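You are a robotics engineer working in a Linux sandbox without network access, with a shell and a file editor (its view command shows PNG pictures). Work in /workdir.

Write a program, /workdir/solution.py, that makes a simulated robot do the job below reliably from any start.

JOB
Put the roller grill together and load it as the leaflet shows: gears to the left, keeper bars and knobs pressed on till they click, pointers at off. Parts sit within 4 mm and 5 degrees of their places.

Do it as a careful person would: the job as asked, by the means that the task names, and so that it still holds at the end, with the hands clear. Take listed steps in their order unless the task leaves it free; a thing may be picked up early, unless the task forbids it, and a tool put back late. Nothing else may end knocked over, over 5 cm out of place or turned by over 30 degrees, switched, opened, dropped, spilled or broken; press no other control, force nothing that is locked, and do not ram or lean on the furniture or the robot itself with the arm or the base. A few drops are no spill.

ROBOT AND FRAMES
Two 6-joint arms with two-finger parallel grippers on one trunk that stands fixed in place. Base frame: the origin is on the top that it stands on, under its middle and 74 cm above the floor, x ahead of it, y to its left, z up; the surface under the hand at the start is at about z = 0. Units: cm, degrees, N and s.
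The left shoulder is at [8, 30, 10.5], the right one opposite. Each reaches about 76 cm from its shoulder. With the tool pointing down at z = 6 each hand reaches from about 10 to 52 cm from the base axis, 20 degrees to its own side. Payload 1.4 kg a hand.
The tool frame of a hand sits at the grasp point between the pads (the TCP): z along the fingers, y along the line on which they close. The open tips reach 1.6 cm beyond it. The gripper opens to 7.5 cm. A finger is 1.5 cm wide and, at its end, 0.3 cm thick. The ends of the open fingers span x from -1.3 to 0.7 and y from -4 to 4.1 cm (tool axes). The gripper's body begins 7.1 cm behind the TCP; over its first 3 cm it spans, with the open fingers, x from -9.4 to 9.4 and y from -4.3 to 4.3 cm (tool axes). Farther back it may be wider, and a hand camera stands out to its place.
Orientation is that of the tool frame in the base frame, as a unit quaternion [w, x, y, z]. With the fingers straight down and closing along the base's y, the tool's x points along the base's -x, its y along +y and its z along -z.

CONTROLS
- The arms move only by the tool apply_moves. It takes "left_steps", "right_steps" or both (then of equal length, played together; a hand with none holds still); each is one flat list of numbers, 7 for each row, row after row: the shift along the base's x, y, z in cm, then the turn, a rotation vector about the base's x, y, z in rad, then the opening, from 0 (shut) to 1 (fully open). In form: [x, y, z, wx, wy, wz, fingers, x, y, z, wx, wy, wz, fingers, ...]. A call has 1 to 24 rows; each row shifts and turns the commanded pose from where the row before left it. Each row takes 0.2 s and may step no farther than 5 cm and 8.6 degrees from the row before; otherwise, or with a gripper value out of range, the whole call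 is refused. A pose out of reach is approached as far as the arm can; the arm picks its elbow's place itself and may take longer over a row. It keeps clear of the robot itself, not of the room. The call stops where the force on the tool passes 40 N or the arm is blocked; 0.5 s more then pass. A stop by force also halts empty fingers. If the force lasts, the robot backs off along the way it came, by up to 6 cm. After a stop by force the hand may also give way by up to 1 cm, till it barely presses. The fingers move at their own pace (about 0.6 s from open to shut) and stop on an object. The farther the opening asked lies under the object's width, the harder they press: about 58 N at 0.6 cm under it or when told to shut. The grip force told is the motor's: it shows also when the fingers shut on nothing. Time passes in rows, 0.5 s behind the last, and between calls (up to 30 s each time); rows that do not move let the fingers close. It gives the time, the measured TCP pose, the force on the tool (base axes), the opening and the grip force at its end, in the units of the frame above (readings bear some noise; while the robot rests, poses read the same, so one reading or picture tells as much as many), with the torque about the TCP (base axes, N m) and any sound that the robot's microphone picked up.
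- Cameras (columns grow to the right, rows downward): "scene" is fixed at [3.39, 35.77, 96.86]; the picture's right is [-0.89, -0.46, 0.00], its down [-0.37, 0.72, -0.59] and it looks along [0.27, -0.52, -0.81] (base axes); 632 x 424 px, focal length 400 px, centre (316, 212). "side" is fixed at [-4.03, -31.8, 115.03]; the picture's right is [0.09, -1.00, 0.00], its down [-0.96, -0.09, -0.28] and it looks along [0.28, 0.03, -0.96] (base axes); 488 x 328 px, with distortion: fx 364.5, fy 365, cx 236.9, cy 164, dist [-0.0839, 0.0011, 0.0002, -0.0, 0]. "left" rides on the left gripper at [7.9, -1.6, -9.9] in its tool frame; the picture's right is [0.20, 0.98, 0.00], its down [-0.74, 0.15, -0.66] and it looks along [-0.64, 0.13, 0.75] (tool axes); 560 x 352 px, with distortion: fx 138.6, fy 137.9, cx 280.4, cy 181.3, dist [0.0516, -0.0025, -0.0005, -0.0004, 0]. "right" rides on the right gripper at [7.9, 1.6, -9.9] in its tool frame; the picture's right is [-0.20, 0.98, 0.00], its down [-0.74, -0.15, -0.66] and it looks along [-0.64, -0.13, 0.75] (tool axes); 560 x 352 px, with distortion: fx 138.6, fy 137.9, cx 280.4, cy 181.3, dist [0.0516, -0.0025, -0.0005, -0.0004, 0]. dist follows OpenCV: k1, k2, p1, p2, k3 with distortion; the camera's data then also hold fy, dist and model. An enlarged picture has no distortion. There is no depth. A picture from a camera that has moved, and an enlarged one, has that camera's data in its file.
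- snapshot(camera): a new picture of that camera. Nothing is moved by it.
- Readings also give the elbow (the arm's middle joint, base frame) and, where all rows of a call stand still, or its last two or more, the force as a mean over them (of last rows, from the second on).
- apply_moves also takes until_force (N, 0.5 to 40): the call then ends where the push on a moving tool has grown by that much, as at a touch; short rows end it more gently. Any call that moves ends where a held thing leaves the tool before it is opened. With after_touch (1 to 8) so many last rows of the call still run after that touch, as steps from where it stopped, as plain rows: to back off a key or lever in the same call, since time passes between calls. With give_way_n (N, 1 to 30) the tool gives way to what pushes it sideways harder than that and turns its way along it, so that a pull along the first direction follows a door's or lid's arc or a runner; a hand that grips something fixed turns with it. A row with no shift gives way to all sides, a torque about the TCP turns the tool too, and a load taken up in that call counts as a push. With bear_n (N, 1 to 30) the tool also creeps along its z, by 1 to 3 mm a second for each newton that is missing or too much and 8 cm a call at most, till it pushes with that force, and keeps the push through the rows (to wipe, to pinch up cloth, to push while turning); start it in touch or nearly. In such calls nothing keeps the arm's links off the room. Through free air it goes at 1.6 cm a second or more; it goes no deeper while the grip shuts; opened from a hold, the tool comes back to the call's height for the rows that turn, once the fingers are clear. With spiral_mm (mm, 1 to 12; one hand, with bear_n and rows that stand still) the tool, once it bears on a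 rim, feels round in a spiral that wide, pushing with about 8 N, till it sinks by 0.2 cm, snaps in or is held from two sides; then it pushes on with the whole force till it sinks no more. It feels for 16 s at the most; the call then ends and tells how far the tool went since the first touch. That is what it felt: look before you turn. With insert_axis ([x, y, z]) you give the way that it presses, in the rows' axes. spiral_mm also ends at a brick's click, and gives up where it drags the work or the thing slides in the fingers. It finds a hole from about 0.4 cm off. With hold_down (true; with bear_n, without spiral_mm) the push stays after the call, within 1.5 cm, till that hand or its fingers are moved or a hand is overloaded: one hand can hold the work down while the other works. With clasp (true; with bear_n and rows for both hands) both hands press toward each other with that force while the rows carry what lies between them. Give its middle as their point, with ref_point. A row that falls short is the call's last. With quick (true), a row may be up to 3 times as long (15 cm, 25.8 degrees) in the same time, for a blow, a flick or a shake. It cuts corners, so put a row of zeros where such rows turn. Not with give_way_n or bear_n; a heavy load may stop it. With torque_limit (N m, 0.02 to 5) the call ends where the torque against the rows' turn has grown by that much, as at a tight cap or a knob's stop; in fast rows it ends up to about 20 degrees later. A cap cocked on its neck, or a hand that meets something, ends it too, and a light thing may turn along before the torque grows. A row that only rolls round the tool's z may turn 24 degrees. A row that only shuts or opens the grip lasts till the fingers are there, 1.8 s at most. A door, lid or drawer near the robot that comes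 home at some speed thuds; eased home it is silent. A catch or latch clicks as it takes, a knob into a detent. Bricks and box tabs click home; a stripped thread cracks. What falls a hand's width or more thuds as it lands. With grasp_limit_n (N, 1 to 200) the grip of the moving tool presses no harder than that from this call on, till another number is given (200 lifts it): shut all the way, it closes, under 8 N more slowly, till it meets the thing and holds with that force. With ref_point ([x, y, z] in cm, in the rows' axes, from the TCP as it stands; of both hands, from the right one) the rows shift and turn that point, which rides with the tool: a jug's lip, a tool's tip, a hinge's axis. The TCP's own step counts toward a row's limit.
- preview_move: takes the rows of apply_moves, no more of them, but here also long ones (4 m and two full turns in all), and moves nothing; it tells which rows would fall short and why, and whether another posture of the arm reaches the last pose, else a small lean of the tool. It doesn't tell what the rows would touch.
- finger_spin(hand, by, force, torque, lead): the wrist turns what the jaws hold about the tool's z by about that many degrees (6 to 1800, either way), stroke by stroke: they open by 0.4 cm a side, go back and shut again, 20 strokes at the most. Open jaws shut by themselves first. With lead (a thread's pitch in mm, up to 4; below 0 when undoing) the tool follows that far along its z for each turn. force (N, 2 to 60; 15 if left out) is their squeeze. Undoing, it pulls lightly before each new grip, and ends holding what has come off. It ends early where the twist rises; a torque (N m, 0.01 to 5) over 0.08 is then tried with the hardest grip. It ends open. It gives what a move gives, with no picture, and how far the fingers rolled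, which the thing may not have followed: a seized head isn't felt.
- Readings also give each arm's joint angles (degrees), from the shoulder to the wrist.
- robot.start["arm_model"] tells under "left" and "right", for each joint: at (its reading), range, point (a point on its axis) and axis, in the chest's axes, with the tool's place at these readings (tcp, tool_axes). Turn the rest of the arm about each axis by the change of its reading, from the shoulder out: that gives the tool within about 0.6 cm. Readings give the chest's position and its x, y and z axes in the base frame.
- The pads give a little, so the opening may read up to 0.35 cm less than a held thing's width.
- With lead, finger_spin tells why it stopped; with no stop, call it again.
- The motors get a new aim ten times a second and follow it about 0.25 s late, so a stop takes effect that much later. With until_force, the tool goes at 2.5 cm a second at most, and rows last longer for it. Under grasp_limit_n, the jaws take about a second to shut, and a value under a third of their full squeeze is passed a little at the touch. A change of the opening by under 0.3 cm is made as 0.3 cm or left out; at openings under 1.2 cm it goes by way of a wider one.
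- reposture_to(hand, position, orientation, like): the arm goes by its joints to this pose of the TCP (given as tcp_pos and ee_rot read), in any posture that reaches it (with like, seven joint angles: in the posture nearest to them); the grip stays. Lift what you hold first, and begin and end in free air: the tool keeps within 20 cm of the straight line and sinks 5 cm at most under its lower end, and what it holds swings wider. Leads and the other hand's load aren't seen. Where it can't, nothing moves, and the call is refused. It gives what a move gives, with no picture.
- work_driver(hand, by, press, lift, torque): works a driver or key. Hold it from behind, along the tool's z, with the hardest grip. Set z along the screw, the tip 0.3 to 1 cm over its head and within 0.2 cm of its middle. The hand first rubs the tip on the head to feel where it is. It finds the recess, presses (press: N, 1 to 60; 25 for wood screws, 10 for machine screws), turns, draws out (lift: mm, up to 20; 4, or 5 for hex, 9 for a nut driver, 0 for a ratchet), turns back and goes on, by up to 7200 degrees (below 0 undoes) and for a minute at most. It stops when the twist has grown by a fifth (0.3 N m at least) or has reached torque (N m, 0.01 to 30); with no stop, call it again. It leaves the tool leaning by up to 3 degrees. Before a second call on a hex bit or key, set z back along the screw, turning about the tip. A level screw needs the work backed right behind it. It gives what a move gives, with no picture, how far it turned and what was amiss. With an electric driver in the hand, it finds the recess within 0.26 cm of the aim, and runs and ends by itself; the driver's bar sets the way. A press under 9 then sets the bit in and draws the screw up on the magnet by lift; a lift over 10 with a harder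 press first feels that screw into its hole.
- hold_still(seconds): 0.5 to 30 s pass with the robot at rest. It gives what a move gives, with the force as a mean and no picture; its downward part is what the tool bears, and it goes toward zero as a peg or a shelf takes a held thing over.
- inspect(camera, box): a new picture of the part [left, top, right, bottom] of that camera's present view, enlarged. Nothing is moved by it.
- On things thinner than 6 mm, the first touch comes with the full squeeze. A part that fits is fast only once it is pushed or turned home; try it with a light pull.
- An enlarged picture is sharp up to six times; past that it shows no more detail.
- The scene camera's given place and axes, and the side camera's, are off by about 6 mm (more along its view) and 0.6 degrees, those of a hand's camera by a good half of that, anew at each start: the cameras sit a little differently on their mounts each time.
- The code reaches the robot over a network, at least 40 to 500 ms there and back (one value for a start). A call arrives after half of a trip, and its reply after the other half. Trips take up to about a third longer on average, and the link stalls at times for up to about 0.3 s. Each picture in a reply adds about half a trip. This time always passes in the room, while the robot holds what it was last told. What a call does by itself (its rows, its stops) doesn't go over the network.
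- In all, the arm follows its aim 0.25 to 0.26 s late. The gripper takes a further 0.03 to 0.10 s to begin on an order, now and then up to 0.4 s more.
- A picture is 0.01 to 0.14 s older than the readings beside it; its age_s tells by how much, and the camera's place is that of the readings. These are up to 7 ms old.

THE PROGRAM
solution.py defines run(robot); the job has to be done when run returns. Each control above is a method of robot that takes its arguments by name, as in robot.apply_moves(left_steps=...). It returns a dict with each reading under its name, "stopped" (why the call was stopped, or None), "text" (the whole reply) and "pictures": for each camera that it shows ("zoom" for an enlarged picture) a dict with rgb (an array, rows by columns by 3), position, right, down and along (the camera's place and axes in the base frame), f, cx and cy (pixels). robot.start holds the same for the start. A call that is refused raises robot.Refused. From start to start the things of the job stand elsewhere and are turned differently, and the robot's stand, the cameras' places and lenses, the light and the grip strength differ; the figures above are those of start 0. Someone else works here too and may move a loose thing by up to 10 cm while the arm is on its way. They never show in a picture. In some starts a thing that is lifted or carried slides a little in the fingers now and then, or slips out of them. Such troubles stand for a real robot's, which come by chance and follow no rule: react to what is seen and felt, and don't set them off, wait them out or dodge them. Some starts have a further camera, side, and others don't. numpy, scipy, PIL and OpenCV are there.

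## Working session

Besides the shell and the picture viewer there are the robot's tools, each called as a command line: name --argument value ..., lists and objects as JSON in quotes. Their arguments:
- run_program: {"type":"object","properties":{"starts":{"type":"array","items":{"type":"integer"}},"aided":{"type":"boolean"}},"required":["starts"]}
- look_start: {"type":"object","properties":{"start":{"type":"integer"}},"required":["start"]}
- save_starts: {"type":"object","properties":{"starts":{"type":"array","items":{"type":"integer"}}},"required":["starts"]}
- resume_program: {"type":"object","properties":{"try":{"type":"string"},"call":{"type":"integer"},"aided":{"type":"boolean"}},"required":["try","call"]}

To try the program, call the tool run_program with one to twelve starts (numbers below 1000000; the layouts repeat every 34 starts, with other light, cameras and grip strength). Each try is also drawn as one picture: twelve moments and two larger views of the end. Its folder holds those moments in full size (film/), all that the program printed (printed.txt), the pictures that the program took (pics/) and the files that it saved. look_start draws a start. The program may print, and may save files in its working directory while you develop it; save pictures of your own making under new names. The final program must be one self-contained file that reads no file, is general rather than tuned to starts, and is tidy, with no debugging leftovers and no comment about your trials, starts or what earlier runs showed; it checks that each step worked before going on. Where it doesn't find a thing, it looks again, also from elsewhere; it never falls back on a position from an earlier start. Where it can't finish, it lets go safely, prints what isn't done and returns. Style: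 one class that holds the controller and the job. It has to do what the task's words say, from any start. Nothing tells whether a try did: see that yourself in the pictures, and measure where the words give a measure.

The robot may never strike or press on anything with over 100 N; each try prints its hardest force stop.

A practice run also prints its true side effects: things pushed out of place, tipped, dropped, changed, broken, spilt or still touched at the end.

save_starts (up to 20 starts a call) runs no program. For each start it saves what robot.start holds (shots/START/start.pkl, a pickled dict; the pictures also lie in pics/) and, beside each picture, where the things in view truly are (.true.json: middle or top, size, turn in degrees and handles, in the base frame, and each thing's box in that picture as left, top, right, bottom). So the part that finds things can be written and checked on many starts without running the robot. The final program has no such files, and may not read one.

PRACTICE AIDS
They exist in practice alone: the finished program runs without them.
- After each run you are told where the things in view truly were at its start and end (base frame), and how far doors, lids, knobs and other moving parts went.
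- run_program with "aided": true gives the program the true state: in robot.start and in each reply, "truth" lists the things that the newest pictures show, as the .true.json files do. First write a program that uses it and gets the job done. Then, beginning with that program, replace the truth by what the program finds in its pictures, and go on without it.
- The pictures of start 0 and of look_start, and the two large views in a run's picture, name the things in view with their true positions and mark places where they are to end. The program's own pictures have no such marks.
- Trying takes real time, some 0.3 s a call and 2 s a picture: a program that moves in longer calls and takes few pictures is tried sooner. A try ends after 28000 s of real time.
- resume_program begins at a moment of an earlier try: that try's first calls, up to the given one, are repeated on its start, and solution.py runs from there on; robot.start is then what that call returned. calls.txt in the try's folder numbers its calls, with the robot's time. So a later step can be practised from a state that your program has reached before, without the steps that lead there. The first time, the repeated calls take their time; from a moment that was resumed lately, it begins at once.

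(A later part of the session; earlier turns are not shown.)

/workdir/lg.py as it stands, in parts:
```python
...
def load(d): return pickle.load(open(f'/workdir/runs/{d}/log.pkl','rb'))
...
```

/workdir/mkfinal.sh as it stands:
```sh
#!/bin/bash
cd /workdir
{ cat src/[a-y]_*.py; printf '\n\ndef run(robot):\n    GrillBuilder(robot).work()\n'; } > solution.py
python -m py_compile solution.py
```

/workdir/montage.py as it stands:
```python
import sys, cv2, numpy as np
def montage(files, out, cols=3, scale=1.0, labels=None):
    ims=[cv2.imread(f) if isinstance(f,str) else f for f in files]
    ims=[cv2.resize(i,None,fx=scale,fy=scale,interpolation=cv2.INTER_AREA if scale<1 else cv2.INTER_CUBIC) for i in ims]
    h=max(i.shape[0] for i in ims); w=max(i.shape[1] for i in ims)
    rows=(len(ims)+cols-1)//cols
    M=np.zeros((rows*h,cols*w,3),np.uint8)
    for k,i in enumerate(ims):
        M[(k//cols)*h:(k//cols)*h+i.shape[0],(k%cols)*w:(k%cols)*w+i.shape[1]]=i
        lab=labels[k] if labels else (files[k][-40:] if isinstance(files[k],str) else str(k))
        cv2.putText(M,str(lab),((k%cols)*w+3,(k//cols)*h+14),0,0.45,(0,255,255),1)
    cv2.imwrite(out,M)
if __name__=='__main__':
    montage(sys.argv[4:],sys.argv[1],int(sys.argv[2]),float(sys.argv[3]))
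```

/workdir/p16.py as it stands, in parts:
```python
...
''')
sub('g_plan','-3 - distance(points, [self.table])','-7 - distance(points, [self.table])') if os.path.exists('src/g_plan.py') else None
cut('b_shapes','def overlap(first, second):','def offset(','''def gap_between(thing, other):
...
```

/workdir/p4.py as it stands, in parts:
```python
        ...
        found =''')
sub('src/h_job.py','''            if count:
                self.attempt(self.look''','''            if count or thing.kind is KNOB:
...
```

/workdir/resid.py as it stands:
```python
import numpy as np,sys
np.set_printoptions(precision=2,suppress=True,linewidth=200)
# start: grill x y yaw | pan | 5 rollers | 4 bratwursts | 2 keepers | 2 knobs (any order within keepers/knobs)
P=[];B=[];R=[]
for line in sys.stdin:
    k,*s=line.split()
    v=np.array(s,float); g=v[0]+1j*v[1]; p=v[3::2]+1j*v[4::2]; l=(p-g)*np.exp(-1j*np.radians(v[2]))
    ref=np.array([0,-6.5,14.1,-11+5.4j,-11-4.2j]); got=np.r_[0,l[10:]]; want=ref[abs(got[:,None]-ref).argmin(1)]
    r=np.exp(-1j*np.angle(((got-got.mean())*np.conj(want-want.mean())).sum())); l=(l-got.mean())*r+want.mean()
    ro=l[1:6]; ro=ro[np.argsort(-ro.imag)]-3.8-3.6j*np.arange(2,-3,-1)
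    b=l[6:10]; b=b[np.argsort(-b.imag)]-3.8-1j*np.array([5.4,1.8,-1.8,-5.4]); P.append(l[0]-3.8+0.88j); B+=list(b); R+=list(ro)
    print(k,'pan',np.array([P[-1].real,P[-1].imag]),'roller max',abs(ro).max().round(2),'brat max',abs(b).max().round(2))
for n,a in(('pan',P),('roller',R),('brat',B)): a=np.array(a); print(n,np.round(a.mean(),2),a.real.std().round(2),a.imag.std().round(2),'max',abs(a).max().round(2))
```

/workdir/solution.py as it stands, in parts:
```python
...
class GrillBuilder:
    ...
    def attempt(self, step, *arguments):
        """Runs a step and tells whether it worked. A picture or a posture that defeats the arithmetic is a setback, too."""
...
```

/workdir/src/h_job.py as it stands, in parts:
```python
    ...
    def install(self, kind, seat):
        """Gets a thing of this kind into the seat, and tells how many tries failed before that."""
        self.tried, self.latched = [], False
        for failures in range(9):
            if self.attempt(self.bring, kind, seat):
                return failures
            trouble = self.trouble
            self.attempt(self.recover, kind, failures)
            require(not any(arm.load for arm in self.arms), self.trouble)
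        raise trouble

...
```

```bash
cd /workdir; cat > hi.py <<'EOF'
import json,glob,sys,numpy as np
for d in sorted(glob.glob(f'runs/{sys.argv[1]}_start*')):
    out=[]
    for f in sorted(glob.glob(d+'/pics/*_zoom.json'),key=lambda s:int(s.split('/')[-1].split('_')[0])):
        j=json.load(open(f)); n=int(f.split('/')[-1].split('_')[0])
        out.append((n,j['position'][2],j['f']))
    first=next(n for n,z,f in out if z<20 and n>60)
    print(d[-3:],'first low',first,'high later:',[(n,round(z),round(f)) for n,z,f in out if n>first and z>27 and f<260])
EOF
python hi.py 057; echo; python hi.py 056; for d in runs/056_start*; do echo $d; grep -h "SETBACK" $d/log.txt | cut -c1-110; done
```

```text
465 first low 112 high later: [(523, 30, 159), (553, 34, 236), (609, 31, 215), (729, 30, 161)]
466 first low 126 high later: [(558, 31, 207), (610, 29, 254)]
467 first low 121 high later: [(256, 27, 202), (300, 28, 202), (342, 28, 208), (567, 32, 228), (675, 28, 188), (707, 34, 246)]
468 first low 114 high later: [(542, 32, 228), (736, 43, 208), (740, 36, 250)]
469 first low 120 high later: [(282, 38, 195), (288, 34, 211), (436, 27, 201), (459, 32, 209), (460, 32, 202), (461, 32, 222), (462, 32, 214), (463, 32, 220), (592, 30, 234), (618, 29, 237), (703, 31, 198), (706, 39, 197), (709, 29, 212), (750, 33, 238), (826, 31, 196), (829, 33, 239), (832, 30, 186)]
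470 first low 123 high later: [(573, 30, 205), (626, 31, 217)]
471 first low 113 high later: [(215, 29, 189), (265, 27, 211), (303, 28, 200), (345, 28, 198), (395, 29, 194), (574, 33, 225), (657, 32, 202)]
472 first low 123 high later: [(204, 29, 170), (210, 40, 200), (213, 28, 158), (219, 34, 210), (224, 35, 248), (287, 30, 190), (290, 31, 180), (542, 33, 160), (545, 34, 222), (611, 27, 218), (725, 32, 235), (816, 31, 209)]
473 first low 127 high later: [(243, 28, 206), (284, 29, 214), (321, 28, 197), (483, 27, 215), (618, 29, 222), (669, 27, 212), (696, 32, 231), (700, 30, 217)]
474 first low 110 high later: [(127, 27, 213), (414, 27, 226), (496, 34, 186), (503, 28, 208), (508, 39, 219), (511, 38, 235), (516, 42, 242), (534, 32, 161), (540, 36, 227), (618, 31, 242), (776, 28, 190), (793, 28, 168), (823, 41, 241), (827, 39, 240), (872, 30, 251), (875, 30, 226), (879, 33, 220)]
475 first low 125 high later: [(591, 32, 226), (661, 31, 218), (773, 34, 158), (776, 38, 242), (856, 33, 226), (861, 32, 195), (862, 32, 186), (863, 32, 167), (864, 32, 176)]
476 first low 122 high later: [(147, 38, 162), (150, 30, 148), (153, 31, 229), (234, 30, 193), (553, 31, 164), (559, 31, 222), (613, 29, 206), (665, 29, 200)]

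452 first low 115 high later: [(435, 30, 186), (458, 29, 151), (483, 27, 211), (527, 41, 195), (530, 37, 246), (579, 30, 224), (656, 32, 238)]
454 first low 133 high later: [(424, 40, 237), (433, 31, 206), (494, 30, 250), (495, 30, 211), (496, 30, 198), (498, 30, 178), (554, 27, 217), (630, 30, 226), (685, 30, 251)]
455 first low 116 high later: [(463, 36, 196), (466, 31, 223), (518, 27, 219), (596, 28, 209), (672, 32, 227), (838, 29, 232)]
456 first low 126 high later: [(144, 28, 213), (211, 27, 225), (244, 28, 217), (280, 27, 205), (319, 27, 204), (357, 28, 204), (443, 27, 182), (451, 37, 222), (632, 32, 242), (683, 32, 242), (687, 33, 245), (694, 35, 236), (697, 31, 246), (720, 28, 197), (734, 27, 166)]
457 first low 114 high later: [(520, 30, 223), (602, 32, 221), (606, 31, 229)]
458 first low 120 high later: [(488, 27, 214), (563, 32, 248), (620, 32, 246), (681, 37, 218), (685, 32, 249), (811, 30, 210), (812, 30, 173)]
459 first low 110 high later: [(113, 31, 158), (116, 30, 251), (120, 30, 216), (126, 34, 223), (129, 38, 217), (207, 35, 219), (573, 34, 226), (627, 30, 188)]
460 first low 148 high later: [(252, 38, 227), (257, 31, 242), (322, 38, 226), (325, 28, 240), (486, 28, 158), (490, 28, 158), (491, 28, 200), (493, 28, 247), (542, 34, 166), (548, 34, 239), (611, 27, 218), (651, 28, 158), (679, 32, 248), (731, 31, 221), (876, 40, 233), (907, 31, 189)]
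461 first low 113 high later: [(428, 31, 164), (433, 38, 207), (563, 31, 230), (633, 33, 248), (639, 33, 248), (649, 40, 229), (657, 30, 242), (662, 29, 224), (672, 36, 184), (680, 32, 215), (710, 33, 253)]
462 first low 110 high later: [(123, 28, 209), (502, 30, 229), (594, 30, 214), (744, 31, 199)]
463 first low 111 high later: [(552, 32, 207), (595, 33, 249), (769, 35, 235), (772, 40, 235)]
464 first low 115 high later: [(441, 27, 217), (525, 31, 220), (590, 30, 167)]
runs/056_start452
[477] SETBACK in bring : the knob isn't where it was seen @ fetch grasp sight_loose sight_loose
runs/056_start454
[375] SETBACK in bring : the roller isn't where it was seen @ fetch grasp sight_loose sight_loose
[387] SETBACK in look_from_above : there is no free way for the left arm @ travel
runs/056_start455
[283] SETBACK in guide : the roller hangs up @ 
[284] SETBACK in mount : the roller doesn't go into its place @ mount centre
[414] SETBACK in bring : the keeper bar isn't where it was seen @ fetch grasp sight_loose sight_loose
runs/056_start456
[393] SETBACK in bring : the keeper bar slipped out of the fingers @ fetch lift drive drive send
runs/056_start457
runs/056_start458
[626] SETBACK in bring : the bratwurst slipped out of the fingers @ fetch lift drive drive send
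runs/056_start459
[89] SETBACK in bring : the drip pan isn't where it was seen @ fetch approach sight_loose sight_loose
runs/056_start460
[209] SETBACK in bring : the roller slipped out of the fingers @ fetch lift drive drive send
[275] SETBACK in bring : the roller slipped out of the fingers @ fetch lift drive drive send
[486] SETBACK in bring : the keeper bar slipped out of the fingers @ fetch lift drive drive send
[812] SETBACK in mount : the hand can't get the bratwurst to its place @ mount present
runs/056_start461
[380] SETBACK in bring : the keeper bar isn't where it was seen @ fetch grasp sight_loose sight_loose
[611] SETBACK in bring : the knob doesn't sit in its place @ confirm
runs/056_start462
runs/056_start463
[709] SETBACK in mount : the bratwurst slipped out of the fingers @ mount present hover travel drive drive sen
[714] SETBACK in bring : the bratwurst slipped out of the fingers @ 
runs/056_start464
```

```bash
cd /workdir; cp solution.py old/solution_057.py; cp -r src old/src_2010; python - <<'EOF'
import re
p='src/h_job.py'
s=open(p).read()
old="""            trouble = self.trouble
            self.attempt(self.recover, kind, failures)
"""
new="""            trouble = self.trouble
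            print(f"Looking again, as {trouble}.")
            self.attempt(self.recover, kind, failures)
"""
assert s.count(old)==1
open(p,'w').write(s.replace(old,new))
p='src/g_plan.py'
s=open(p).read()
open(p,'w').write('\n'+s)
EOF
./mkfinal.sh; diff old/solution_057.py solution.py
```

```text
1366a1367
> 
1715a1717
>             print(f"Looking again, as {trouble}.")
```

run_program --starts '[477,478,479,480,481,482,483,484,485,486,488,489]'

```text
start 477: the program ran to its end; ended at 1256 s after 703 calls; force stops 0; side effects: none; picture: runs/058_start477/film.png
truly, at the start (base frame, cm): roller grill middle [34.4, 1.0, 5.6], turned -96.0 degrees; drip pan middle [33.0, -26.1, 1.2], turned -87.0 degrees; steel roller middle [22.0, 38.0, 1.4], turned 76.0 degrees; steel roller middle [31.1, 32.4, 2.7], turned -88.0 degrees; steel roller middle [35.9, 32.6, 2.7], turned -88.0 degrees; steel roller middle [40.7, 32.8, 2.7], turned -88.0 degrees; steel roller middle [45.5, 33.0, 2.7], turned -88.0 degrees; bratwurst middle [53.9, -22.4, 2.1], turned -5.0 degrees; bratwurst middle [53.5, -26.8, 2.1], turned -5.0 degrees; bratwurst middle [54.3, -46.6, 1.1], turned 179.0 degrees; bratwurst middle [27.0, -51.9, 1.1], turned -22.0 degrees; keeper bar middle [33.6, -39.9, 0.7], turned -93.0 degrees; dial knob middle [55.8, 35.0, 1.0], turned -147.0 degrees; keeper bar middle [32.5, -44.4, 0.7], turned -90.0 degrees; dial knob middle [63.5, 35.8, 1.0], turned 92.0 degrees; roller rest middle [35.9, 32.6, 1.4], turned -88.0 degrees
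truly, at the end (base frame, cm): roller grill middle [34.4, 1.0, 5.6], turned -96.0 degrees; drip pan middle [33.2, -2.7, 2.4], turned -96.0 degrees; steel roller middle [41.2, -3.6, 7.8], turned -96.0 degrees; steel roller middle [34.0, -2.8, 7.8], turned -96.0 degrees; steel roller middle [37.6, -3.0, 7.8], turned -96.0 degrees; steel roller middle [30.4, -2.4, 7.8], turned -96.0 degrees; steel roller middle [26.8, -2.1, 7.8], turned -96.0 degrees; bratwurst middle [32.2, -2.5, 9.3], turned 84.0 degrees; bratwurst middle [35.8, -2.9, 9.3], turned 84.0 degrees; bratwurst middle [28.6, -2.2, 9.4], turned -96.0 degrees; bratwurst middle [39.4, -3.6, 9.4], turned 84.0 degrees; keeper bar middle [32.8, -13.0, 10.7], turned -96.0 degrees; dial knob middle [41.0, 11.4, 11.0], turned -96.0 degrees; keeper bar middle [35.1, 7.5, 10.7], turned 83.0 degrees; dial knob middle [31.5, 12.4, 11.0], turned -96.0 degrees; roller rest middle [35.9, 32.6, 1.4], turned -88.0 degrees

start 478: the program ran to its end; ended at 991 s after 722 calls; force stops 0; side effects: none; picture: runs/058_start478/film.png
truly, at the start (base frame, cm): roller grill middle [37.1, 0.0, 5.6], turned -95.0 degrees; drip pan middle [27.0, -28.1, 1.2], turned -90.0 degrees; steel roller middle [25.5, 33.8, 2.7], turned -89.0 degrees; steel roller middle [30.3, 33.8, 2.7], turned -89.0 degrees; steel roller middle [35.1, 33.9, 2.7], turned -89.0 degrees; steel roller middle [39.9, 33.9, 2.7], turned -89.0 degrees; steel roller middle [44.7, 34.0, 2.7], turned -89.0 degrees; bratwurst middle [52.4, -25.1, 2.1], turned -4.0 degrees; bratwurst middle [65.0, -28.0, 1.1], turned -77.0 degrees; bratwurst middle [52.1, -47.8, 1.1], turned -142.0 degrees; bratwurst middle [51.4, -38.2, 2.1],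 turned -4.0 degrees; keeper bar middle [32.5, -39.8, 0.7], turned -90.0 degrees; dial knob middle [54.4, 42.0, 1.0], turned -93.0 degrees; keeper bar middle [33.1, -51.1, 0.7], turned -58.0 degrees; dial knob middle [62.8, 39.5, 1.0], turned -157.0 degrees; roller rest middle [35.1, 33.9, 1.4], turned -89.0 degrees
truly, at the end (base frame, cm): roller grill middle [37.1, 0.0, 5.6], turned -95.0 degrees; drip pan middle [36.0, -3.7, 2.4], turned -94.0 degrees; steel roller middle [33.2, -3.6, 7.8], turned -95.0 degrees; steel roller middle [36.8, -3.9, 7.8], turned -95.0 degrees; steel roller middle [44.0, -4.3, 7.8], turned -95.0 degrees; steel roller middle [40.4, -4.2, 7.8], turned -95.0 degrees; steel roller middle [29.6, -3.2, 7.8], turned -95.0 degrees; bratwurst middle [38.6, -4.0, 9.3], turned 85.0 degrees; bratwurst middle [31.4, -3.5, 9.4], turned 85.0 degrees; bratwurst middle [35.0, -3.6, 9.3], turned -95.0 degrees; bratwurst middle [42.2, -4.4, 9.4], turned 85.0 degrees; keeper bar middle [36.0, -14.0, 10.7], turned -95.0 degrees; dial knob middle [43.4, 10.5, 11.0], turned -94.0 degrees; keeper bar middle [37.6, 6.5, 10.7], turned -95.0 degrees; dial knob middle [33.8, 11.3, 11.0], turned -93.0 degrees; roller rest middle [35.1, 33.9, 1.4], turned -89.0 degrees

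start 479: the program ran to its end; ended at 1071 s after 798 calls; force stops 0; side effects: none; picture: runs/058_start479/film.png
truly, at the start (base frame, cm): roller grill middle [35.7, -18.5, 5.6], turned -91.0 degrees; drip pan middle [18.7, -46.8, 1.2], turned -90.0 degrees; steel roller middle [17.0, 5.0, 1.4], turned 100.0 degrees; steel roller middle [31.2, 13.4, 2.7], turned -81.0 degrees; steel roller middle [36.0, 14.2, 2.7], turned -81.0 degrees; steel roller middle [40.7, 14.9, 2.7], turned -81.0 degrees; steel roller middle [45.5, 15.7, 2.7], turned -81.0 degrees; bratwurst middle [61.9, -42.3, 1.6], turned -179.0 degrees; bratwurst middle [55.0, -67.4, 1.1], turned -41.0 degrees; bratwurst middle [51.5, -51.0, 2.1], turned -3.0 degrees; bratwurst middle [51.3, -55.4, 2.1], turned -3.0 degrees; keeper bar middle [32.3, -62.8, 0.7], turned -92.0 degrees; dial knob middle [55.4, 10.3, 1.0], turned -98.0 degrees; keeper bar middle [29.8, -71.9, 0.7], turned -119.0 degrees; dial knob middle [64.7, 13.9, 1.0], turned -76.0 degrees; roller rest middle [36.0, 14.2, 1.4], turned -81.0 degrees
truly, at the end (base frame, cm): roller grill middle [35.7, -18.5, 5.6], turned -91.0 degrees; drip pan middle [35.0, -22.3, 2.4], turned -91.0 degrees; steel roller middle [42.9, -22.6, 7.8], turned -91.0 degrees; steel roller middle [39.3, -22.2, 7.8], turned -91.0 degrees; steel roller middle [35.6, -22.2, 7.8], turned -91.0 degrees; steel roller middle [32.0, -22.1, 7.8], turned -91.0 degrees; steel roller middle [28.4, -22.0, 7.8], turned -91.0 degrees; bratwurst middle [33.8, -22.2, 9.3], turned -91.0 degrees; bratwurst middle [30.2, -22.1, 9.4], turned 89.0 degrees; bratwurst middle [41.1, -22.5, 9.4], turned 89.0 degrees; bratwurst middle [37.5,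 -22.3, 9.3], turned 89.0 degrees; keeper bar middle [35.8, -12.0, 10.7], turned -91.0 degrees; dial knob middle [41.3, -7.6, 11.0], turned -91.0 degrees; keeper bar middle [35.5, -32.6, 10.7], turned -91.0 degrees; dial knob middle [31.7, -7.4, 11.0], turned -90.0 degrees; sausage board middle [51.6, -48.8, 1.1], turned -3.0 degrees
Looking again, as the knob isn't where it was seen.

start 480: the program ran to its end; ended at 1287 s after 722 calls; force stops 0; side effects: none; picture: runs/058_start480/film.png
truly, at the start (base frame, cm): roller grill middle [37.2, -4.1, 5.6], turned -98.0 degrees; drip pan middle [25.2, -32.5, 1.2], turned -94.0 degrees; steel roller middle [26.2, 25.5, 2.7], turned -74.0 degrees; steel roller middle [30.9, 26.8, 2.7], turned -74.0 degrees; steel roller middle [35.5, 28.0, 2.7], turned -74.0 degrees; steel roller middle [40.1, 29.3, 2.7], turned -74.0 degrees; steel roller middle [44.7, 30.6, 2.7], turned -74.0 degrees; bratwurst middle [53.7, -30.5, 2.1], turned -3.0 degrees; bratwurst middle [60.2, -52.0, 1.1], turned 47.0 degrees; bratwurst middle [53.2, -39.3, 2.1], turned -3.0 degrees; bratwurst middle [48.3, -48.1, 1.5], turned 113.0 degrees; keeper bar middle [28.2, -45.7, 0.7], turned -88.0 degrees; dial knob middle [53.8, 32.8, 1.0], turned -141.0 degrees; keeper bar middle [32.1, -52.7, 0.7], turned -90.0 degrees; dial knob middle [55.6, 43.7, 1.0], turned 45.0 degrees; roller rest middle [35.5, 28.0, 1.4], turned -74.0 degrees
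truly, at the end (base frame, cm): roller grill middle [37.2, -4.1, 5.6], turned -98.0 degrees; drip pan middle [35.8, -7.6, 2.4], turned -98.0 degrees; steel roller middle [36.6, -8.0, 7.8], turned -98.0 degrees; steel roller middle [43.8, -8.7, 7.8], turned -98.0 degrees; steel roller middle [29.5, -6.9, 7.8], turned -98.0 degrees; steel roller middle [40.2, -8.4, 7.8], turned -98.0 degrees; steel roller middle [33.1, -7.3, 7.8], turned -98.0 degrees; bratwurst middle [38.4, -8.0, 9.3], turned 82.0 degrees; bratwurst middle [31.2, -7.1, 9.3], turned 82.0 degrees; bratwurst middle [34.8, -7.7, 9.4], turned 82.0 degrees; bratwurst middle [42.0, -8.6, 9.4], turned -98.0 degrees; keeper bar middle [35.2, -18.0, 10.7], turned -98.0 degrees; dial knob middle [44.1, 6.1, 11.0], turned -98.0 degrees; keeper bar middle [38.1, 2.4, 10.7], turned -98.0 degrees; dial knob middle [34.6, 7.4, 11.0], turned -97.0 degrees; roller rest middle [35.4, 28.0, 1.4], turned -74.0 degrees

start 481: the program ran to its end; ended at 1146 s after 753 calls; force stops 0; side effects: none; picture: runs/058_start481/film.png
truly, at the start (base frame, cm): roller grill middle [39.2, -9.4, 5.6], turned -92.0 degrees; drip pan middle [29.0, -37.4, 1.2], turned -97.0 degrees; steel roller middle [13.3, 15.1, 1.4], turned 101.0 degrees; steel roller middle [29.2, 20.3, 2.7], turned -73.0 degrees; steel roller middle [33.8, 21.6, 2.7], turned -73.0 degrees; steel roller middle [38.4, 23.0, 2.7], turned -73.0 degrees; steel roller middle [43.0, 24.4, 2.7], turned -73.0 degrees; bratwurst middle [51.9, -32.1, 2.1], turned 1.0 degrees; bratwurst middle [52.0, -36.5, 2.1], turned 1.0 degrees; bratwurst middle [52.1, -40.9, 2.1], turned 1.0 degrees; bratwurst middle [65.5, -48.1, 1.1], turned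 -56.0 degrees; keeper bar middle [32.3, -51.5, 0.7], turned -91.0 degrees; dial knob middle [56.3, 20.0, 1.0], turned -71.0 degrees; keeper bar middle [21.3, -59.4, 0.7], turned 66.0 degrees; dial knob middle [62.3, 29.8, 1.0], turned 73.0 degrees; roller rest middle [33.8, 21.6, 1.4], turned -73.0 degrees
truly, at the end (base frame, cm): roller grill middle [39.2, -9.4, 5.6], turned -92.0 degrees; drip pan middle [38.1, -13.1, 2.4], turned -91.0 degrees; steel roller middle [31.8, -12.8, 7.8], turned -92.0 degrees; steel roller middle [46.3, -13.4, 7.8], turned -92.0 degrees; steel roller middle [42.7, -13.2, 7.8], turned -92.0 degrees; steel roller middle [39.1, -13.0, 7.8], turned -92.0 degrees; steel roller middle [35.5, -13.0, 7.8], turned -92.0 degrees; bratwurst middle [44.5, -13.5, 9.4], turned 88.0 degrees; bratwurst middle [40.9, -13.2, 9.4], turned 88.0 degrees; bratwurst middle [37.3, -13.1, 9.3], turned 88.0 degrees; bratwurst middle [33.7, -12.8, 9.3], turned 88.0 degrees; keeper bar middle [38.8, -23.5, 10.7], turned -92.0 degrees; dial knob middle [44.9, 1.5, 11.0], turned -91.0 degrees; keeper bar middle [39.3, -2.9, 10.7], turned 88.0 degrees; dial knob middle [35.3, 1.7, 11.0], turned -90.0 degrees; sausage board middle [52.0, -38.9, 1.1], turned 1.0 degrees

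start 482: the program ran to its end; ended at 1076 s after 711 calls; force stops 0; side effects: none; picture: runs/058_start482/film.png
truly, at the start (base frame, cm): roller grill middle [39.6, -10.5, 5.6], turned -89.0 degrees; drip pan middle [31.6, -36.8, 1.2], turned -90.0 degrees; steel roller middle [8.0, 11.9, 1.4], turned 171.0 degrees; steel roller middle [23.1, 19.1, 2.7], turned -93.0 degrees; steel roller middle [27.9, 18.9, 2.7], turned -93.0 degrees; steel roller middle [32.7, 18.7, 2.7], turned -93.0 degrees; steel roller middle [37.5, 18.4, 2.7], turned -93.0 degrees; bratwurst middle [50.9, -33.2, 2.1], turned 10.0 degrees; bratwurst middle [51.7, -37.5, 2.1], turned 10.0 degrees; bratwurst middle [65.9, -46.8, 1.1], turned -60.0 degrees; bratwurst middle [45.0, -59.4, 1.1], turned 121.0 degrees; keeper bar middle [32.5, -49.8, 0.7], turned -90.0 degrees; dial knob middle [51.1, 18.4, 1.0], turned -73.0 degrees; keeper bar middle [26.9, -57.6, 0.7], turned -85.0 degrees; dial knob middle [56.6, 24.6, 1.0], turned -56.0 degrees; roller rest middle [27.9, 18.9, 1.4], turned -93.0 degrees
truly, at the end (base frame, cm): roller grill middle [39.6, -10.5, 5.6], turned -89.0 degrees; drip pan middle [38.9, -14.4, 2.4], turned -89.0 degrees; steel roller middle [46.9, -14.2, 7.8], turned -89.0 degrees; steel roller middle [43.3, -14.3, 7.8], turned -89.0 degrees; steel roller middle [39.6, -14.3, 7.8], turned -89.0 degrees; steel roller middle [36.1, -14.2, 7.8], turned -89.0 degrees; steel roller middle [32.4, -14.6, 7.8], turned -89.0 degrees; bratwurst middle [41.4, -14.4, 9.3], turned 91.0 degrees; bratwurst middle [45.1, -14.4, 9.4], turned 91.0 degrees; bratwurst middle [34.2, -14.4, 9.3], turned 91.0 degrees; bratwurst middle [37.9, -14.5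, 9.4], turned -89.0 degrees; keeper bar middle [39.5, -4.0, 10.7], turned -89.0 degrees; dial knob middle [44.8, 0.6, 11.0], turned -89.0 degrees; keeper bar middle [39.8, -24.6, 10.7], turned -89.0 degrees; dial knob middle [35.2, 0.4, 11.0], turned -89.0 degrees; sausage board middle [52.1, -39.7, 1.1], turned 10.0 degrees

start 483: the program ran to its end; ended at 1481 s after 875 calls; force stops 0; side effects: none; picture: runs/058_start483/film.png
truly, at the start (base frame, cm): roller grill middle [35.2, 2.3, 5.6], turned -91.0 degrees; drip pan middle [25.2, -26.8, 1.2], turned -90.0 degrees; steel roller middle [19.0, 37.1, 2.7], turned -114.0 degrees; steel roller middle [23.4, 35.2, 2.7], turned -114.0 degrees; steel roller middle [27.8, 33.3, 2.7], turned -114.0 degrees; steel roller middle [32.2, 31.3, 2.7], turned -114.0 degrees; steel roller middle [36.6, 29.4, 2.7], turned -114.0 degrees; bratwurst middle [46.6, -25.3, 2.1], turned -3.0 degrees; bratwurst middle [51.1, -43.5, 1.4], turned -31.0 degrees; bratwurst middle [46.1, -34.1, 2.1], turned -3.0 degrees; bratwurst middle [59.7, -28.6, 1.1], turned -93.0 degrees; keeper bar middle [27.5, -39.8, 0.7], turned -90.0 degrees; dial knob middle [54.5, 31.4, 1.0], turned -99.0 degrees; keeper bar middle [28.7, -51.1, 0.7], turned 142.0 degrees; dial knob middle [60.4, 39.9, 1.0], turned 69.0 degrees; sausage board middle [46.2, -31.9, 1.1], turned -3.0 degrees
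truly, at the end (base frame, cm): roller grill middle [35.2, 2.3, 5.6], turned -91.0 degrees; drip pan middle [34.2, -1.5, 2.4], turned -91.0 degrees; steel roller middle [27.9, -1.3, 7.8], turned -91.0 degrees; steel roller middle [31.5, -1.3, 7.8], turned -91.0 degrees; steel roller middle [35.1, -1.5, 7.8], turned -91.0 degrees; steel roller middle [38.7, -1.5, 7.8], turned -91.0 degrees; steel roller middle [42.3, -1.7, 7.8], turned -91.0 degrees; bratwurst middle [36.9, -1.6, 9.3], turned 89.0 degrees; bratwurst middle [33.3, -1.6, 9.4], turned 89.0 degrees; bratwurst middle [40.5, -1.8, 9.3], turned 89.0 degrees; bratwurst middle [29.7, -1.3, 9.3], turned -91.0 degrees; keeper bar middle [34.9, -11.8, 10.7], turned -91.0 degrees; dial knob middle [40.8, 13.2, 11.0], turned -91.0 degrees; keeper bar middle [35.3, 8.8, 10.7], turned -91.0 degrees; dial knob middle [31.2, 13.4, 11.0], turned -91.0 degrees; roller rest middle [27.9, 33.1, 1.4], turned -114.0 degrees

start 484: the program ran to its end; ended at 1458 s after 853 calls; force stops 0; side effects: none; picture: runs/058_start484/film.png
truly, at the start (base frame, cm): roller grill middle [29.4, -5.8, 5.6], turned 172.0 degrees; drip pan middle [21.9, -33.1, 1.2], turned -178.0 degrees; steel roller middle [19.5, 21.2, 2.7], turned -94.0 degrees; steel roller middle [24.3, 20.8, 2.7], turned -94.0 degrees; steel roller middle [29.1, 20.5, 2.7], turned -94.0 degrees; steel roller middle [33.9, 20.2, 2.7], turned -94.0 degrees; steel roller middle [38.6, 19.8, 2.7], turned -94.0 degrees; bratwurst middle [64.4, -27.5, 1.1], turned -8.0 degrees; bratwurst middle [53.7, -39.5, 2.1], turned -2.0 degrees; bratwurst middle [58.6, -59.0, 1.1], turned -175.0 degrees; bratwurst middle [53.4, -48.3, 2.1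], turned -2.0 degrees; keeper bar middle [17.3, -47.2, 0.7], turned 90.0 degrees; dial knob middle [52.1, 29.4, 1.0], turned 39.0 degrees; keeper bar middle [30.3, -58.5, 0.7], turned -114.0 degrees; dial knob middle [59.7, 25.4, 1.0], turned 81.0 degrees; roller rest middle [29.1, 20.5, 1.4], turned -94.0 degrees
truly, at the end (base frame, cm): roller grill middle [29.4, -5.8, 5.6], turned 172.0 degrees; drip pan middle [25.8, -4.2, 2.4], turned 172.0 degrees; steel roller middle [26.9, 1.9, 7.8], turned 172.0 degrees; steel roller middle [26.4, -1.7, 7.8], turned 172.0 degrees; steel roller middle [25.7, -5.2, 7.8], turned 172.0 degrees; steel roller middle [25.3, -8.8, 7.8], turned 172.0 degrees; steel roller middle [24.7, -12.4, 7.8], turned 172.0 degrees; bratwurst middle [26.7, 0.1, 9.3], turned -8.0 degrees; bratwurst middle [24.8, -10.6, 9.3], turned -8.0 degrees; bratwurst middle [25.8, -3.4, 9.4], turned 172.0 degrees; bratwurst middle [25.3, -7.0, 9.4], turned -8.0 degrees; keeper bar middle [15.5, -3.7, 10.7], turned 172.0 degrees; dial knob middle [39.5, -12.7, 11.0], turned 172.0 degrees; keeper bar middle [35.8, -6.7, 10.7], turned -8.0 degrees; dial knob middle [40.9, -3.2, 11.0], turned 174.0 degrees; roller rest middle [29.0, 20.5, 1.4], turned -94.0 degrees

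start 485: the program ran to its end; ended at 1434 s after 900 calls; force stops 0; side effects: none; picture: runs/058_start485/film.png
truly, at the start (base frame, cm): roller grill middle [34.6, -3.8, 5.6], turned -98.0 degrees; drip pan middle [29.7, -32.3, 1.2], turned -89.0 degrees; steel roller middle [15.0, 29.6, 1.4], turned -98.0 degrees; steel roller middle [28.2, 25.9, 2.7], turned -94.0 degrees; steel roller middle [33.0, 25.5, 2.7], turned -94.0 degrees; steel roller middle [37.8, 25.2, 2.7], turned -94.0 degrees; steel roller middle [42.5, 24.8, 2.7], turned -94.0 degrees; bratwurst middle [49.4, -28.7, 2.1], turned 9.0 degrees; bratwurst middle [50.6, -55.3, 1.1], turned 165.0 degrees; bratwurst middle [50.7, -37.4, 2.1], turned 9.0 degrees; bratwurst middle [54.9, -48.4, 1.1], turned -153.0 degrees; keeper bar middle [29.5, -46.2, 0.7], turned -84.0 degrees; dial knob middle [54.1, 31.8, 1.0], turned -117.0 degrees; keeper bar middle [8.5, -52.6, 0.7], turned 54.0 degrees; dial knob middle [60.7, 38.3, 1.0], turned -22.0 degrees; roller rest middle [33.0, 25.5, 1.4], turned -94.0 degrees
truly, at the end (base frame, cm): roller grill middle [34.6, -3.8, 5.6], turned -98.0 degrees; drip pan middle [33.3, -7.5, 2.4], turned -98.0 degrees; steel roller middle [26.9, -6.5, 7.8], turned -98.0 degrees; steel roller middle [34.0, -7.5, 7.8], turned -98.0 degrees; steel roller middle [41.2, -8.6, 7.8], turned -98.0 degrees; steel roller middle [37.6, -7.9, 7.8], turned -98.0 degrees; steel roller middle [30.5, -7.0, 7.8], turned -98.0 degrees; bratwurst middle [32.2, -7.3, 9.4], turned 82.0 degrees; bratwurst middle [35.8, -7.8, 9.4], turned -98.0 degrees; bratwurst middle [39.4, -8.5, 9.3], turned 82.0 degrees; bratwurst middle [28.7, -6.7, 9.3], turned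 -98.0 degrees; keeper bar middle [35.5, 2.7, 10.7], turned -98.0 degrees; dial knob middle [41.4, 6.4, 11.0], turned -98.0 degrees; keeper bar middle [32.6, -17.7, 10.7], turned 82.0 degrees; dial knob middle [31.9, 7.7, 11.0], turned -97.0 degrees; roller rest middle [33.0, 25.6, 1.4], turned -94.0 degrees
Looking again, as the bratwurst slipped out of the fingers.

start 486: the program ran to its end; ended at 1121 s after 786 calls; force stops 0; side effects: none; picture: runs/058_start486/film.png
truly, at the start (base frame, cm): roller grill middle [35.5, 1.4, 5.6], turned -98.0 degrees; drip pan middle [29.0, -25.8, 1.2], turned -90.0 degrees; steel roller middle [19.5, 20.2, 1.4], turned 88.0 degrees; steel roller middle [32.3, 32.3, 2.7], turned -94.0 degrees; steel roller middle [37.1, 32.0, 2.7], turned -94.0 degrees; steel roller middle [41.9, 31.6, 2.7], turned -94.0 degrees; steel roller middle [46.6, 31.2, 2.7], turned -94.0 degrees; bratwurst middle [55.3, -21.6, 2.1], turned -5.0 degrees; bratwurst middle [38.6, -47.8, 1.1], turned -91.0 degrees; bratwurst middle [54.4, -30.4, 2.1], turned -5.0 degrees; bratwurst middle [55.8, -47.1, 1.1], turned -160.0 degrees; keeper bar middle [32.4, -38.4, 0.7], turned -91.0 degrees; dial knob middle [56.7, 29.0, 1.0], turned 92.0 degrees; keeper bar middle [22.8, -45.9, 0.7], turned 82.0 degrees; dial knob middle [60.4, 36.0, 1.0], turned -179.0 degrees; roller rest middle [37.1, 32.0, 1.4], turned -94.0 degrees
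truly, at the end (base frame, cm): roller grill middle [35.5, 1.4, 5.6], turned -98.0 degrees; drip pan middle [34.3, -2.3, 2.4], turned -97.0 degrees; steel roller middle [27.8, -1.3, 7.8], turned -98.0 degrees; steel roller middle [35.0, -2.3, 7.8], turned -98.0 degrees; steel roller middle [38.6, -3.0, 7.8], turned -98.0 degrees; steel roller middle [42.2, -3.3, 7.8], turned -98.0 degrees; steel roller middle [31.4, -1.8, 7.8], turned -98.0 degrees; bratwurst middle [29.6, -1.7, 9.3], turned 82.0 degrees; bratwurst middle [40.4, -3.1, 9.3], turned 82.0 degrees; bratwurst middle [36.8, -2.6, 9.3], turned 82.0 degrees; bratwurst middle [33.2, -2.0, 9.4], turned -98.0 degrees; keeper bar middle [33.7, -12.6, 10.7], turned -98.0 degrees; dial knob middle [32.8, 12.9, 11.0], turned -98.0 degrees; keeper bar middle [36.4, 7.8, 10.7], turned -98.0 degrees; dial knob middle [42.3, 11.6, 11.0], turned -97.0 degrees; roller rest middle [37.0, 32.0, 1.4], turned -94.0 degrees
Looking again, as the keeper bar isn't where it was seen.

start 488: the program ran to its end; ended at 1704 s after 928 calls; force stops 0; side effects: none; picture: runs/058_start488/film.png
truly, at the start (base frame, cm): roller grill middle [35.0, -3.9, 5.6], turned -94.0 degrees; drip pan middle [32.7, -33.1, 1.2], turned 89.0 degrees; steel roller middle [18.8, 31.4, 1.4], turned 72.0 degrees; steel roller middle [27.8, 27.4, 2.7], turned -104.0 degrees; steel roller middle [32.4, 26.3, 2.7], turned -104.0 degrees; steel roller middle [37.1, 25.2, 2.7], turned -104.0 degrees; steel roller middle [41.8, 24.0, 2.7], turned -104.0 degrees; bratwurst middle [55.7, -27.9, 2.1], turned 1.0 degrees; bratwurst middle [52.4, -50.3, 1.1], turned 11.0 degrees; bratwurst middle [55.9, -36.7, 2.1],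 turned 1.0 degrees; bratwurst middle [56.0, -41.1, 2.1], turned 1.0 degrees; keeper bar middle [30.1, -46.5, 0.7], turned -89.0 degrees; dial knob middle [52.4, 25.8, 1.0], turned 159.0 degrees; keeper bar middle [30.3, -55.6, 0.7], turned -72.0 degrees; dial knob middle [64.0, 29.6, 1.0], turned 35.0 degrees; roller rest middle [32.4, 26.3, 1.4], turned -104.0 degrees
truly, at the end (base frame, cm): roller grill middle [35.0, -3.9, 5.6], turned -94.0 degrees; drip pan middle [33.8, -7.6, 2.4], turned -94.0 degrees; steel roller middle [27.5, -7.1, 7.8], turned -94.0 degrees; steel roller middle [34.7, -7.9, 7.8], turned -94.0 degrees; steel roller middle [38.3, -8.1, 7.8], turned -94.0 degrees; steel roller middle [41.9, -8.4, 7.8], turned -94.0 degrees; steel roller middle [31.2, -7.6, 7.8], turned -94.0 degrees; bratwurst middle [29.3, -7.4, 9.3], turned 86.0 degrees; bratwurst middle [32.9, -7.7, 9.4], turned 86.0 degrees; bratwurst middle [40.2, -8.1, 9.4], turned 86.0 degrees; bratwurst middle [36.5, -8.0, 9.3], turned 86.0 degrees; keeper bar middle [34.0, -18.0, 10.7], turned -94.0 degrees; dial knob middle [41.1, 6.7, 11.0], turned -94.0 degrees; keeper bar middle [35.4, 2.5, 10.7], turned -94.0 degrees; dial knob middle [31.5, 7.3, 11.0], turned -94.0 degrees; roller rest middle [32.3, 26.3, 1.4], turned -103.0 degrees
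Looking again, as the keeper bar isn't where it was seen.
Looking again, as the bratwurst doesn't sit in its place.
Looking again, as the bratwurst doesn't sit in its place.

start 489: the program ran to its end; ended at 928 s after 688 calls; force stops 0; side effects: none; picture: runs/058_start489/film.png
truly, at the start (base frame, cm): roller grill middle [36.7, -10.2, 5.6], turned -90.0 degrees; drip pan middle [32.8, -37.0, 1.2], turned -91.0 degrees; steel roller middle [21.4, 23.7, 2.7], turned -91.0 degrees; steel roller middle [26.2, 23.6, 2.7], turned -91.0 degrees; steel roller middle [31.0, 23.5, 2.7], turned -91.0 degrees; steel roller middle [35.8, 23.5, 2.7], turned -91.0 degrees; steel roller middle [40.6, 23.4, 2.7], turned -91.0 degrees; bratwurst middle [52.5, -33.9, 2.1], turned 0.0 degrees; bratwurst middle [52.5, -38.3, 2.1], turned 0.0 degrees; bratwurst middle [52.5, -42.7, 2.1], turned 0.0 degrees; bratwurst middle [60.1, -57.5, 1.1], turned -16.0 degrees; keeper bar middle [20.8, -49.6, 0.7], turned -92.0 degrees; dial knob middle [63.4, 26.9, 1.0], turned 140.0 degrees; keeper bar middle [18.3, -55.9, 0.7], turned 83.0 degrees; dial knob middle [47.5, 38.4, 1.0], turned -106.0 degrees; roller rest middle [31.0, 23.5, 1.4], turned -91.0 degrees
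truly, at the end (base frame, cm): roller grill middle [36.7, -10.2, 5.6], turned -90.0 degrees; drip pan middle [35.8, -13.9, 2.4], turned -90.0 degrees; steel roller middle [43.9, -14.2, 7.8], turned -90.0 degrees; steel roller middle [40.3, -14.0, 7.8], turned -90.0 degrees; steel roller middle [36.6, -14.2, 7.8], turned -90.0 degrees; steel roller middle [33.1, -13.9, 7.8], turned -90.0 degrees; steel roller middle [29.4, -14.1, 7.8], turned -90.0 degrees; bratwurst middle [38.4, -14.1, 9.3], turned 90.0 degrees; bratwurst middle [42.1, -14.2, 9.3], turned 90.0 degrees; bratwurst middle [34.8, -14.2, 9.4], turned 90.0 degrees; bratwurst middle [31.3, -14.0, 9.3], turned 90.0 degrees; keeper bar middle [36.7, -3.7, 10.7], turned -91.0 degrees; dial knob middle [32.5, 0.8, 11.0], turned -91.0 degrees; keeper bar middle [36.5, -24.3, 10.7], turned 89.0 degrees; dial knob middle [42.1, 0.8, 11.0], turned -90.0 degrees; roller rest middle [30.9, 23.5, 1.4], turned -91.0 degrees
```

```bash
cd /workdir; python resid.py <<'EOF'
477 34.4 1.0 -96 33.2 -2.7 41.2 -3.6 34.0 -2.8 37.6 -3.0 30.4 -2.4 26.8 -2.1 32.2 -2.5 35.8 -2.9 28.6 -2.2 39.4 -3.6 32.8 -13.0 41.0 11.4 35.1 7.5 31.5 12.4
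478 37.1 0.0 -95 36.0 -3.7 33.2 -3.6 36.8 -3.9 44.0 -4.3 40.4 -4.2 29.6 -3.2 38.6 -4.0 31.4 -3.5 35.0 -3.6 42.2 -4.4 36.0 -14.0 43.4 10.5 37.6 6.5 33.8 11.3
479 35.7 -18.5 -91 35.0 -22.3 42.9 -22.6 39.3 -22.2 35.6 -22.2 32.0 -22.1 28.4 -22.0 33.8 -22.2 30.2 -22.1 41.1 -22.5 37.5 -22.3 35.8 -12.0 41.3 -7.6 35.5 -32.6 31.7 -7.4
480 37.2 -4.1 -98 35.8 -7.6 36.6 -8.0 43.8 -8.7 29.5 -6.9 40.2 -8.4 33.1 -7.3 38.4 -8.0 31.2 -7.1 34.8 -7.7 42.0 -8.6 35.2 -18.0 44.1 6.1 38.1 2.4 34.6 7.4
481 39.2 -9.4 -92 38.1 -13.1 31.8 -12.8 46.3 -13.4 42.7 -13.2 39.1 -13.0 35.5 -13.0 44.5 -13.5 40.9 -13.2 37.3 -13.1 33.7 -12.8 38.8 -23.5 44.9 1.5 39.3 -2.9 35.3 1.7
482 39.6 -10.5 -89 38.9 -14.4 46.9 -14.2 43.3 -14.3 39.6 -14.3 36.1 -14.2 32.4 -14.6 41.4 -14.4 45.1 -14.4 34.2 -14.4 37.9 -14.5 39.5 -4.0 44.8 0.6 39.8 -24.6 35.2 0.4
483 35.2 2.3 -91 34.2 -1.5 27.9 -1.3 31.5 -1.3 35.1 -1.5 38.7 -1.5 42.3 -1.7 36.9 -1.6 33.3 -1.6 40.5 -1.8 29.7 -1.3 34.9 -11.8 40.8 13.2 35.3 8.8 31.2 13.4
484 29.4 -5.8 172 25.8 -4.2 26.9 1.9 26.4 -1.7 25.7 -5.2 25.3 -8.8 24.7 -12.4 26.7 0.1 24.8 -10.6 25.8 -3.4 25.3 -7.0 15.5 -3.7 39.5 -12.7 35.8 -6.7 40.9 -3.2
485 34.6 -3.8 -98 33.3 -7.5 26.9 -6.5 34.0 -7.5 41.2 -8.6 37.6 -7.9 30.5 -7.0 32.2 -7.3 35.8 -7.8 39.4 -8.5 28.7 -6.7 35.5 2.7 41.4 6.4 32.6 -17.7 31.9 7.7
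486 35.5 1.4 -98 34.3 -2.3 27.8 -1.3 35.0 -2.3 38.6 -3.0 42.2 -3.3 31.4 -1.8 29.6 -1.7 40.4 -3.1 36.8 -2.6 33.2 -2.0 33.7 -12.6 32.8 12.9 36.4 7.8 42.3 11.6
488 35.0 -3.9 -94 33.8 -7.6 27.5 -7.1 34.7 -7.9 38.3 -8.1 41.9 -8.4 31.2 -7.6 29.3 -7.4 32.9 -7.7 40.2 -8.1 36.5 -8.0 34.0 -18.0 41.1 6.7 35.4 2.5 31.5 7.3
489 36.7 -10.2 -90 35.8 -13.9 43.9 -14.2 40.3 -14.0 36.6 -14.2 33.1 -13.9 29.4 -14.1 38.4 -14.1 42.1 -14.2 34.8 -14.2 31.3 -14.0 36.7 -3.7 32.5 0.8 36.5 -24.3 42.1 0.8
EOF
cmp solution.py runs/058_start488/solution.py && echo same
python montage.py m.png 4 0.62 $(for d in runs/058_start*; do ls $d/film/11_*; done)
```

```text
477 pan [0.04 0.11] roller max 0.16 brat max 0.25
478 pan [-0.01  0.07] roller max 0.13 brat max 0.19
479 pan [0.02 0.23] roller max 0.19 brat max 0.13
480 pan [-0.1 -0. ] roller max 0.19 brat max 0.16
481 pan [-0.07 -0.1 ] roller max 0.22 brat max 0.25
482 pan [0.08 0.13] roller max 0.19 brat max 0.19
483 pan [ 0.02 -0.03] roller max 0.12 brat max 0.2
484 pan [-0.01 -0.14] roller max 0.24 brat max 0.27
485 pan [0.08 0.14] roller max 0.12 brat max 0.23
486 pan [0.02 0.15] roller max 0.16 brat max 0.14
488 pan [-0.07 -0.04] roller max 0.19 brat max 0.15
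489 pan [-0.09  0.07] roller max 0.2 brat max 0.21
pan (-0.01+0.05j) 0.06 0.11 max 0.23
roller (-0.01+0j) 0.12 0.04 max 0.24
brat (0.05+0j) 0.11 0.04 max 0.27
same
```

View /workdir/m.png

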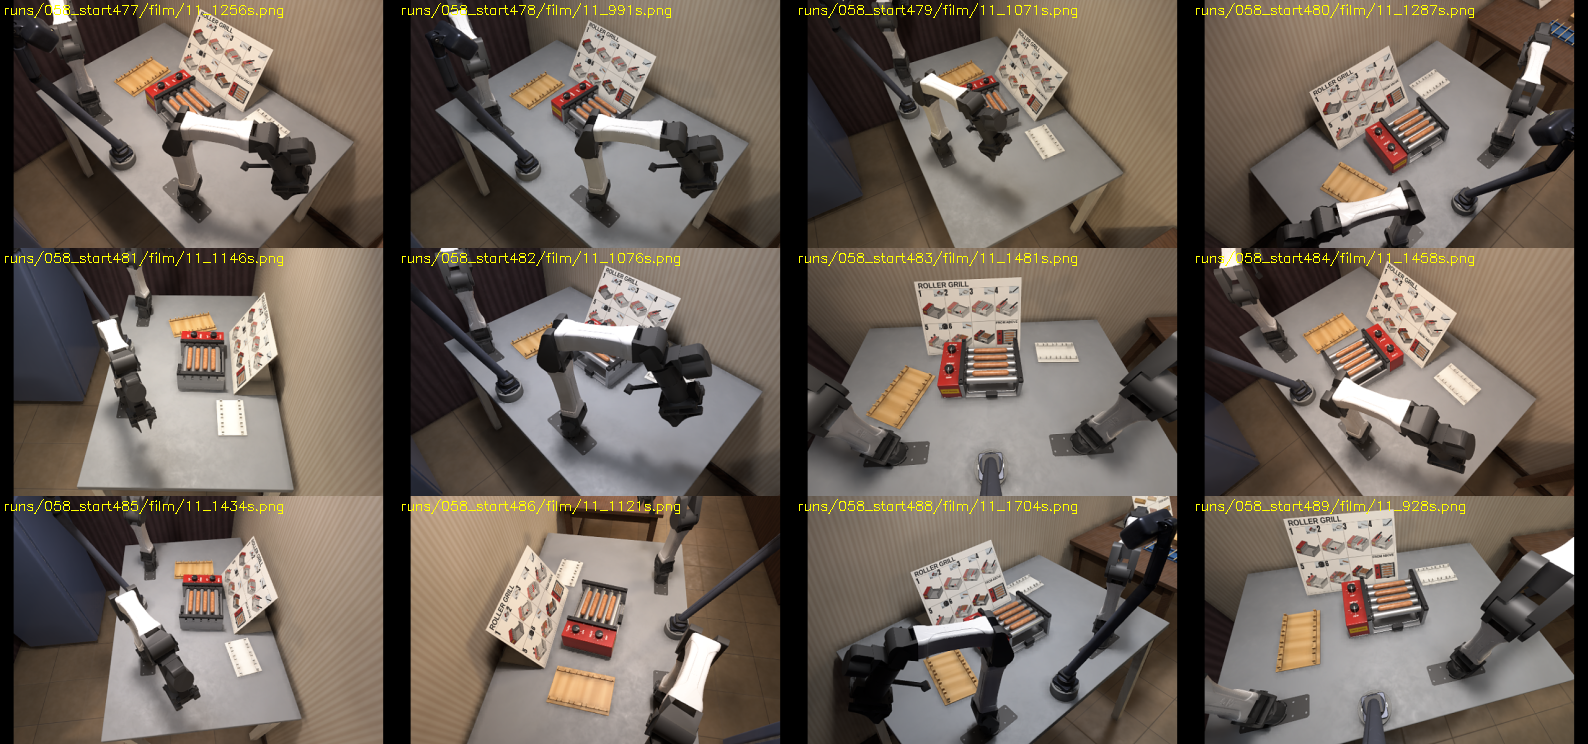

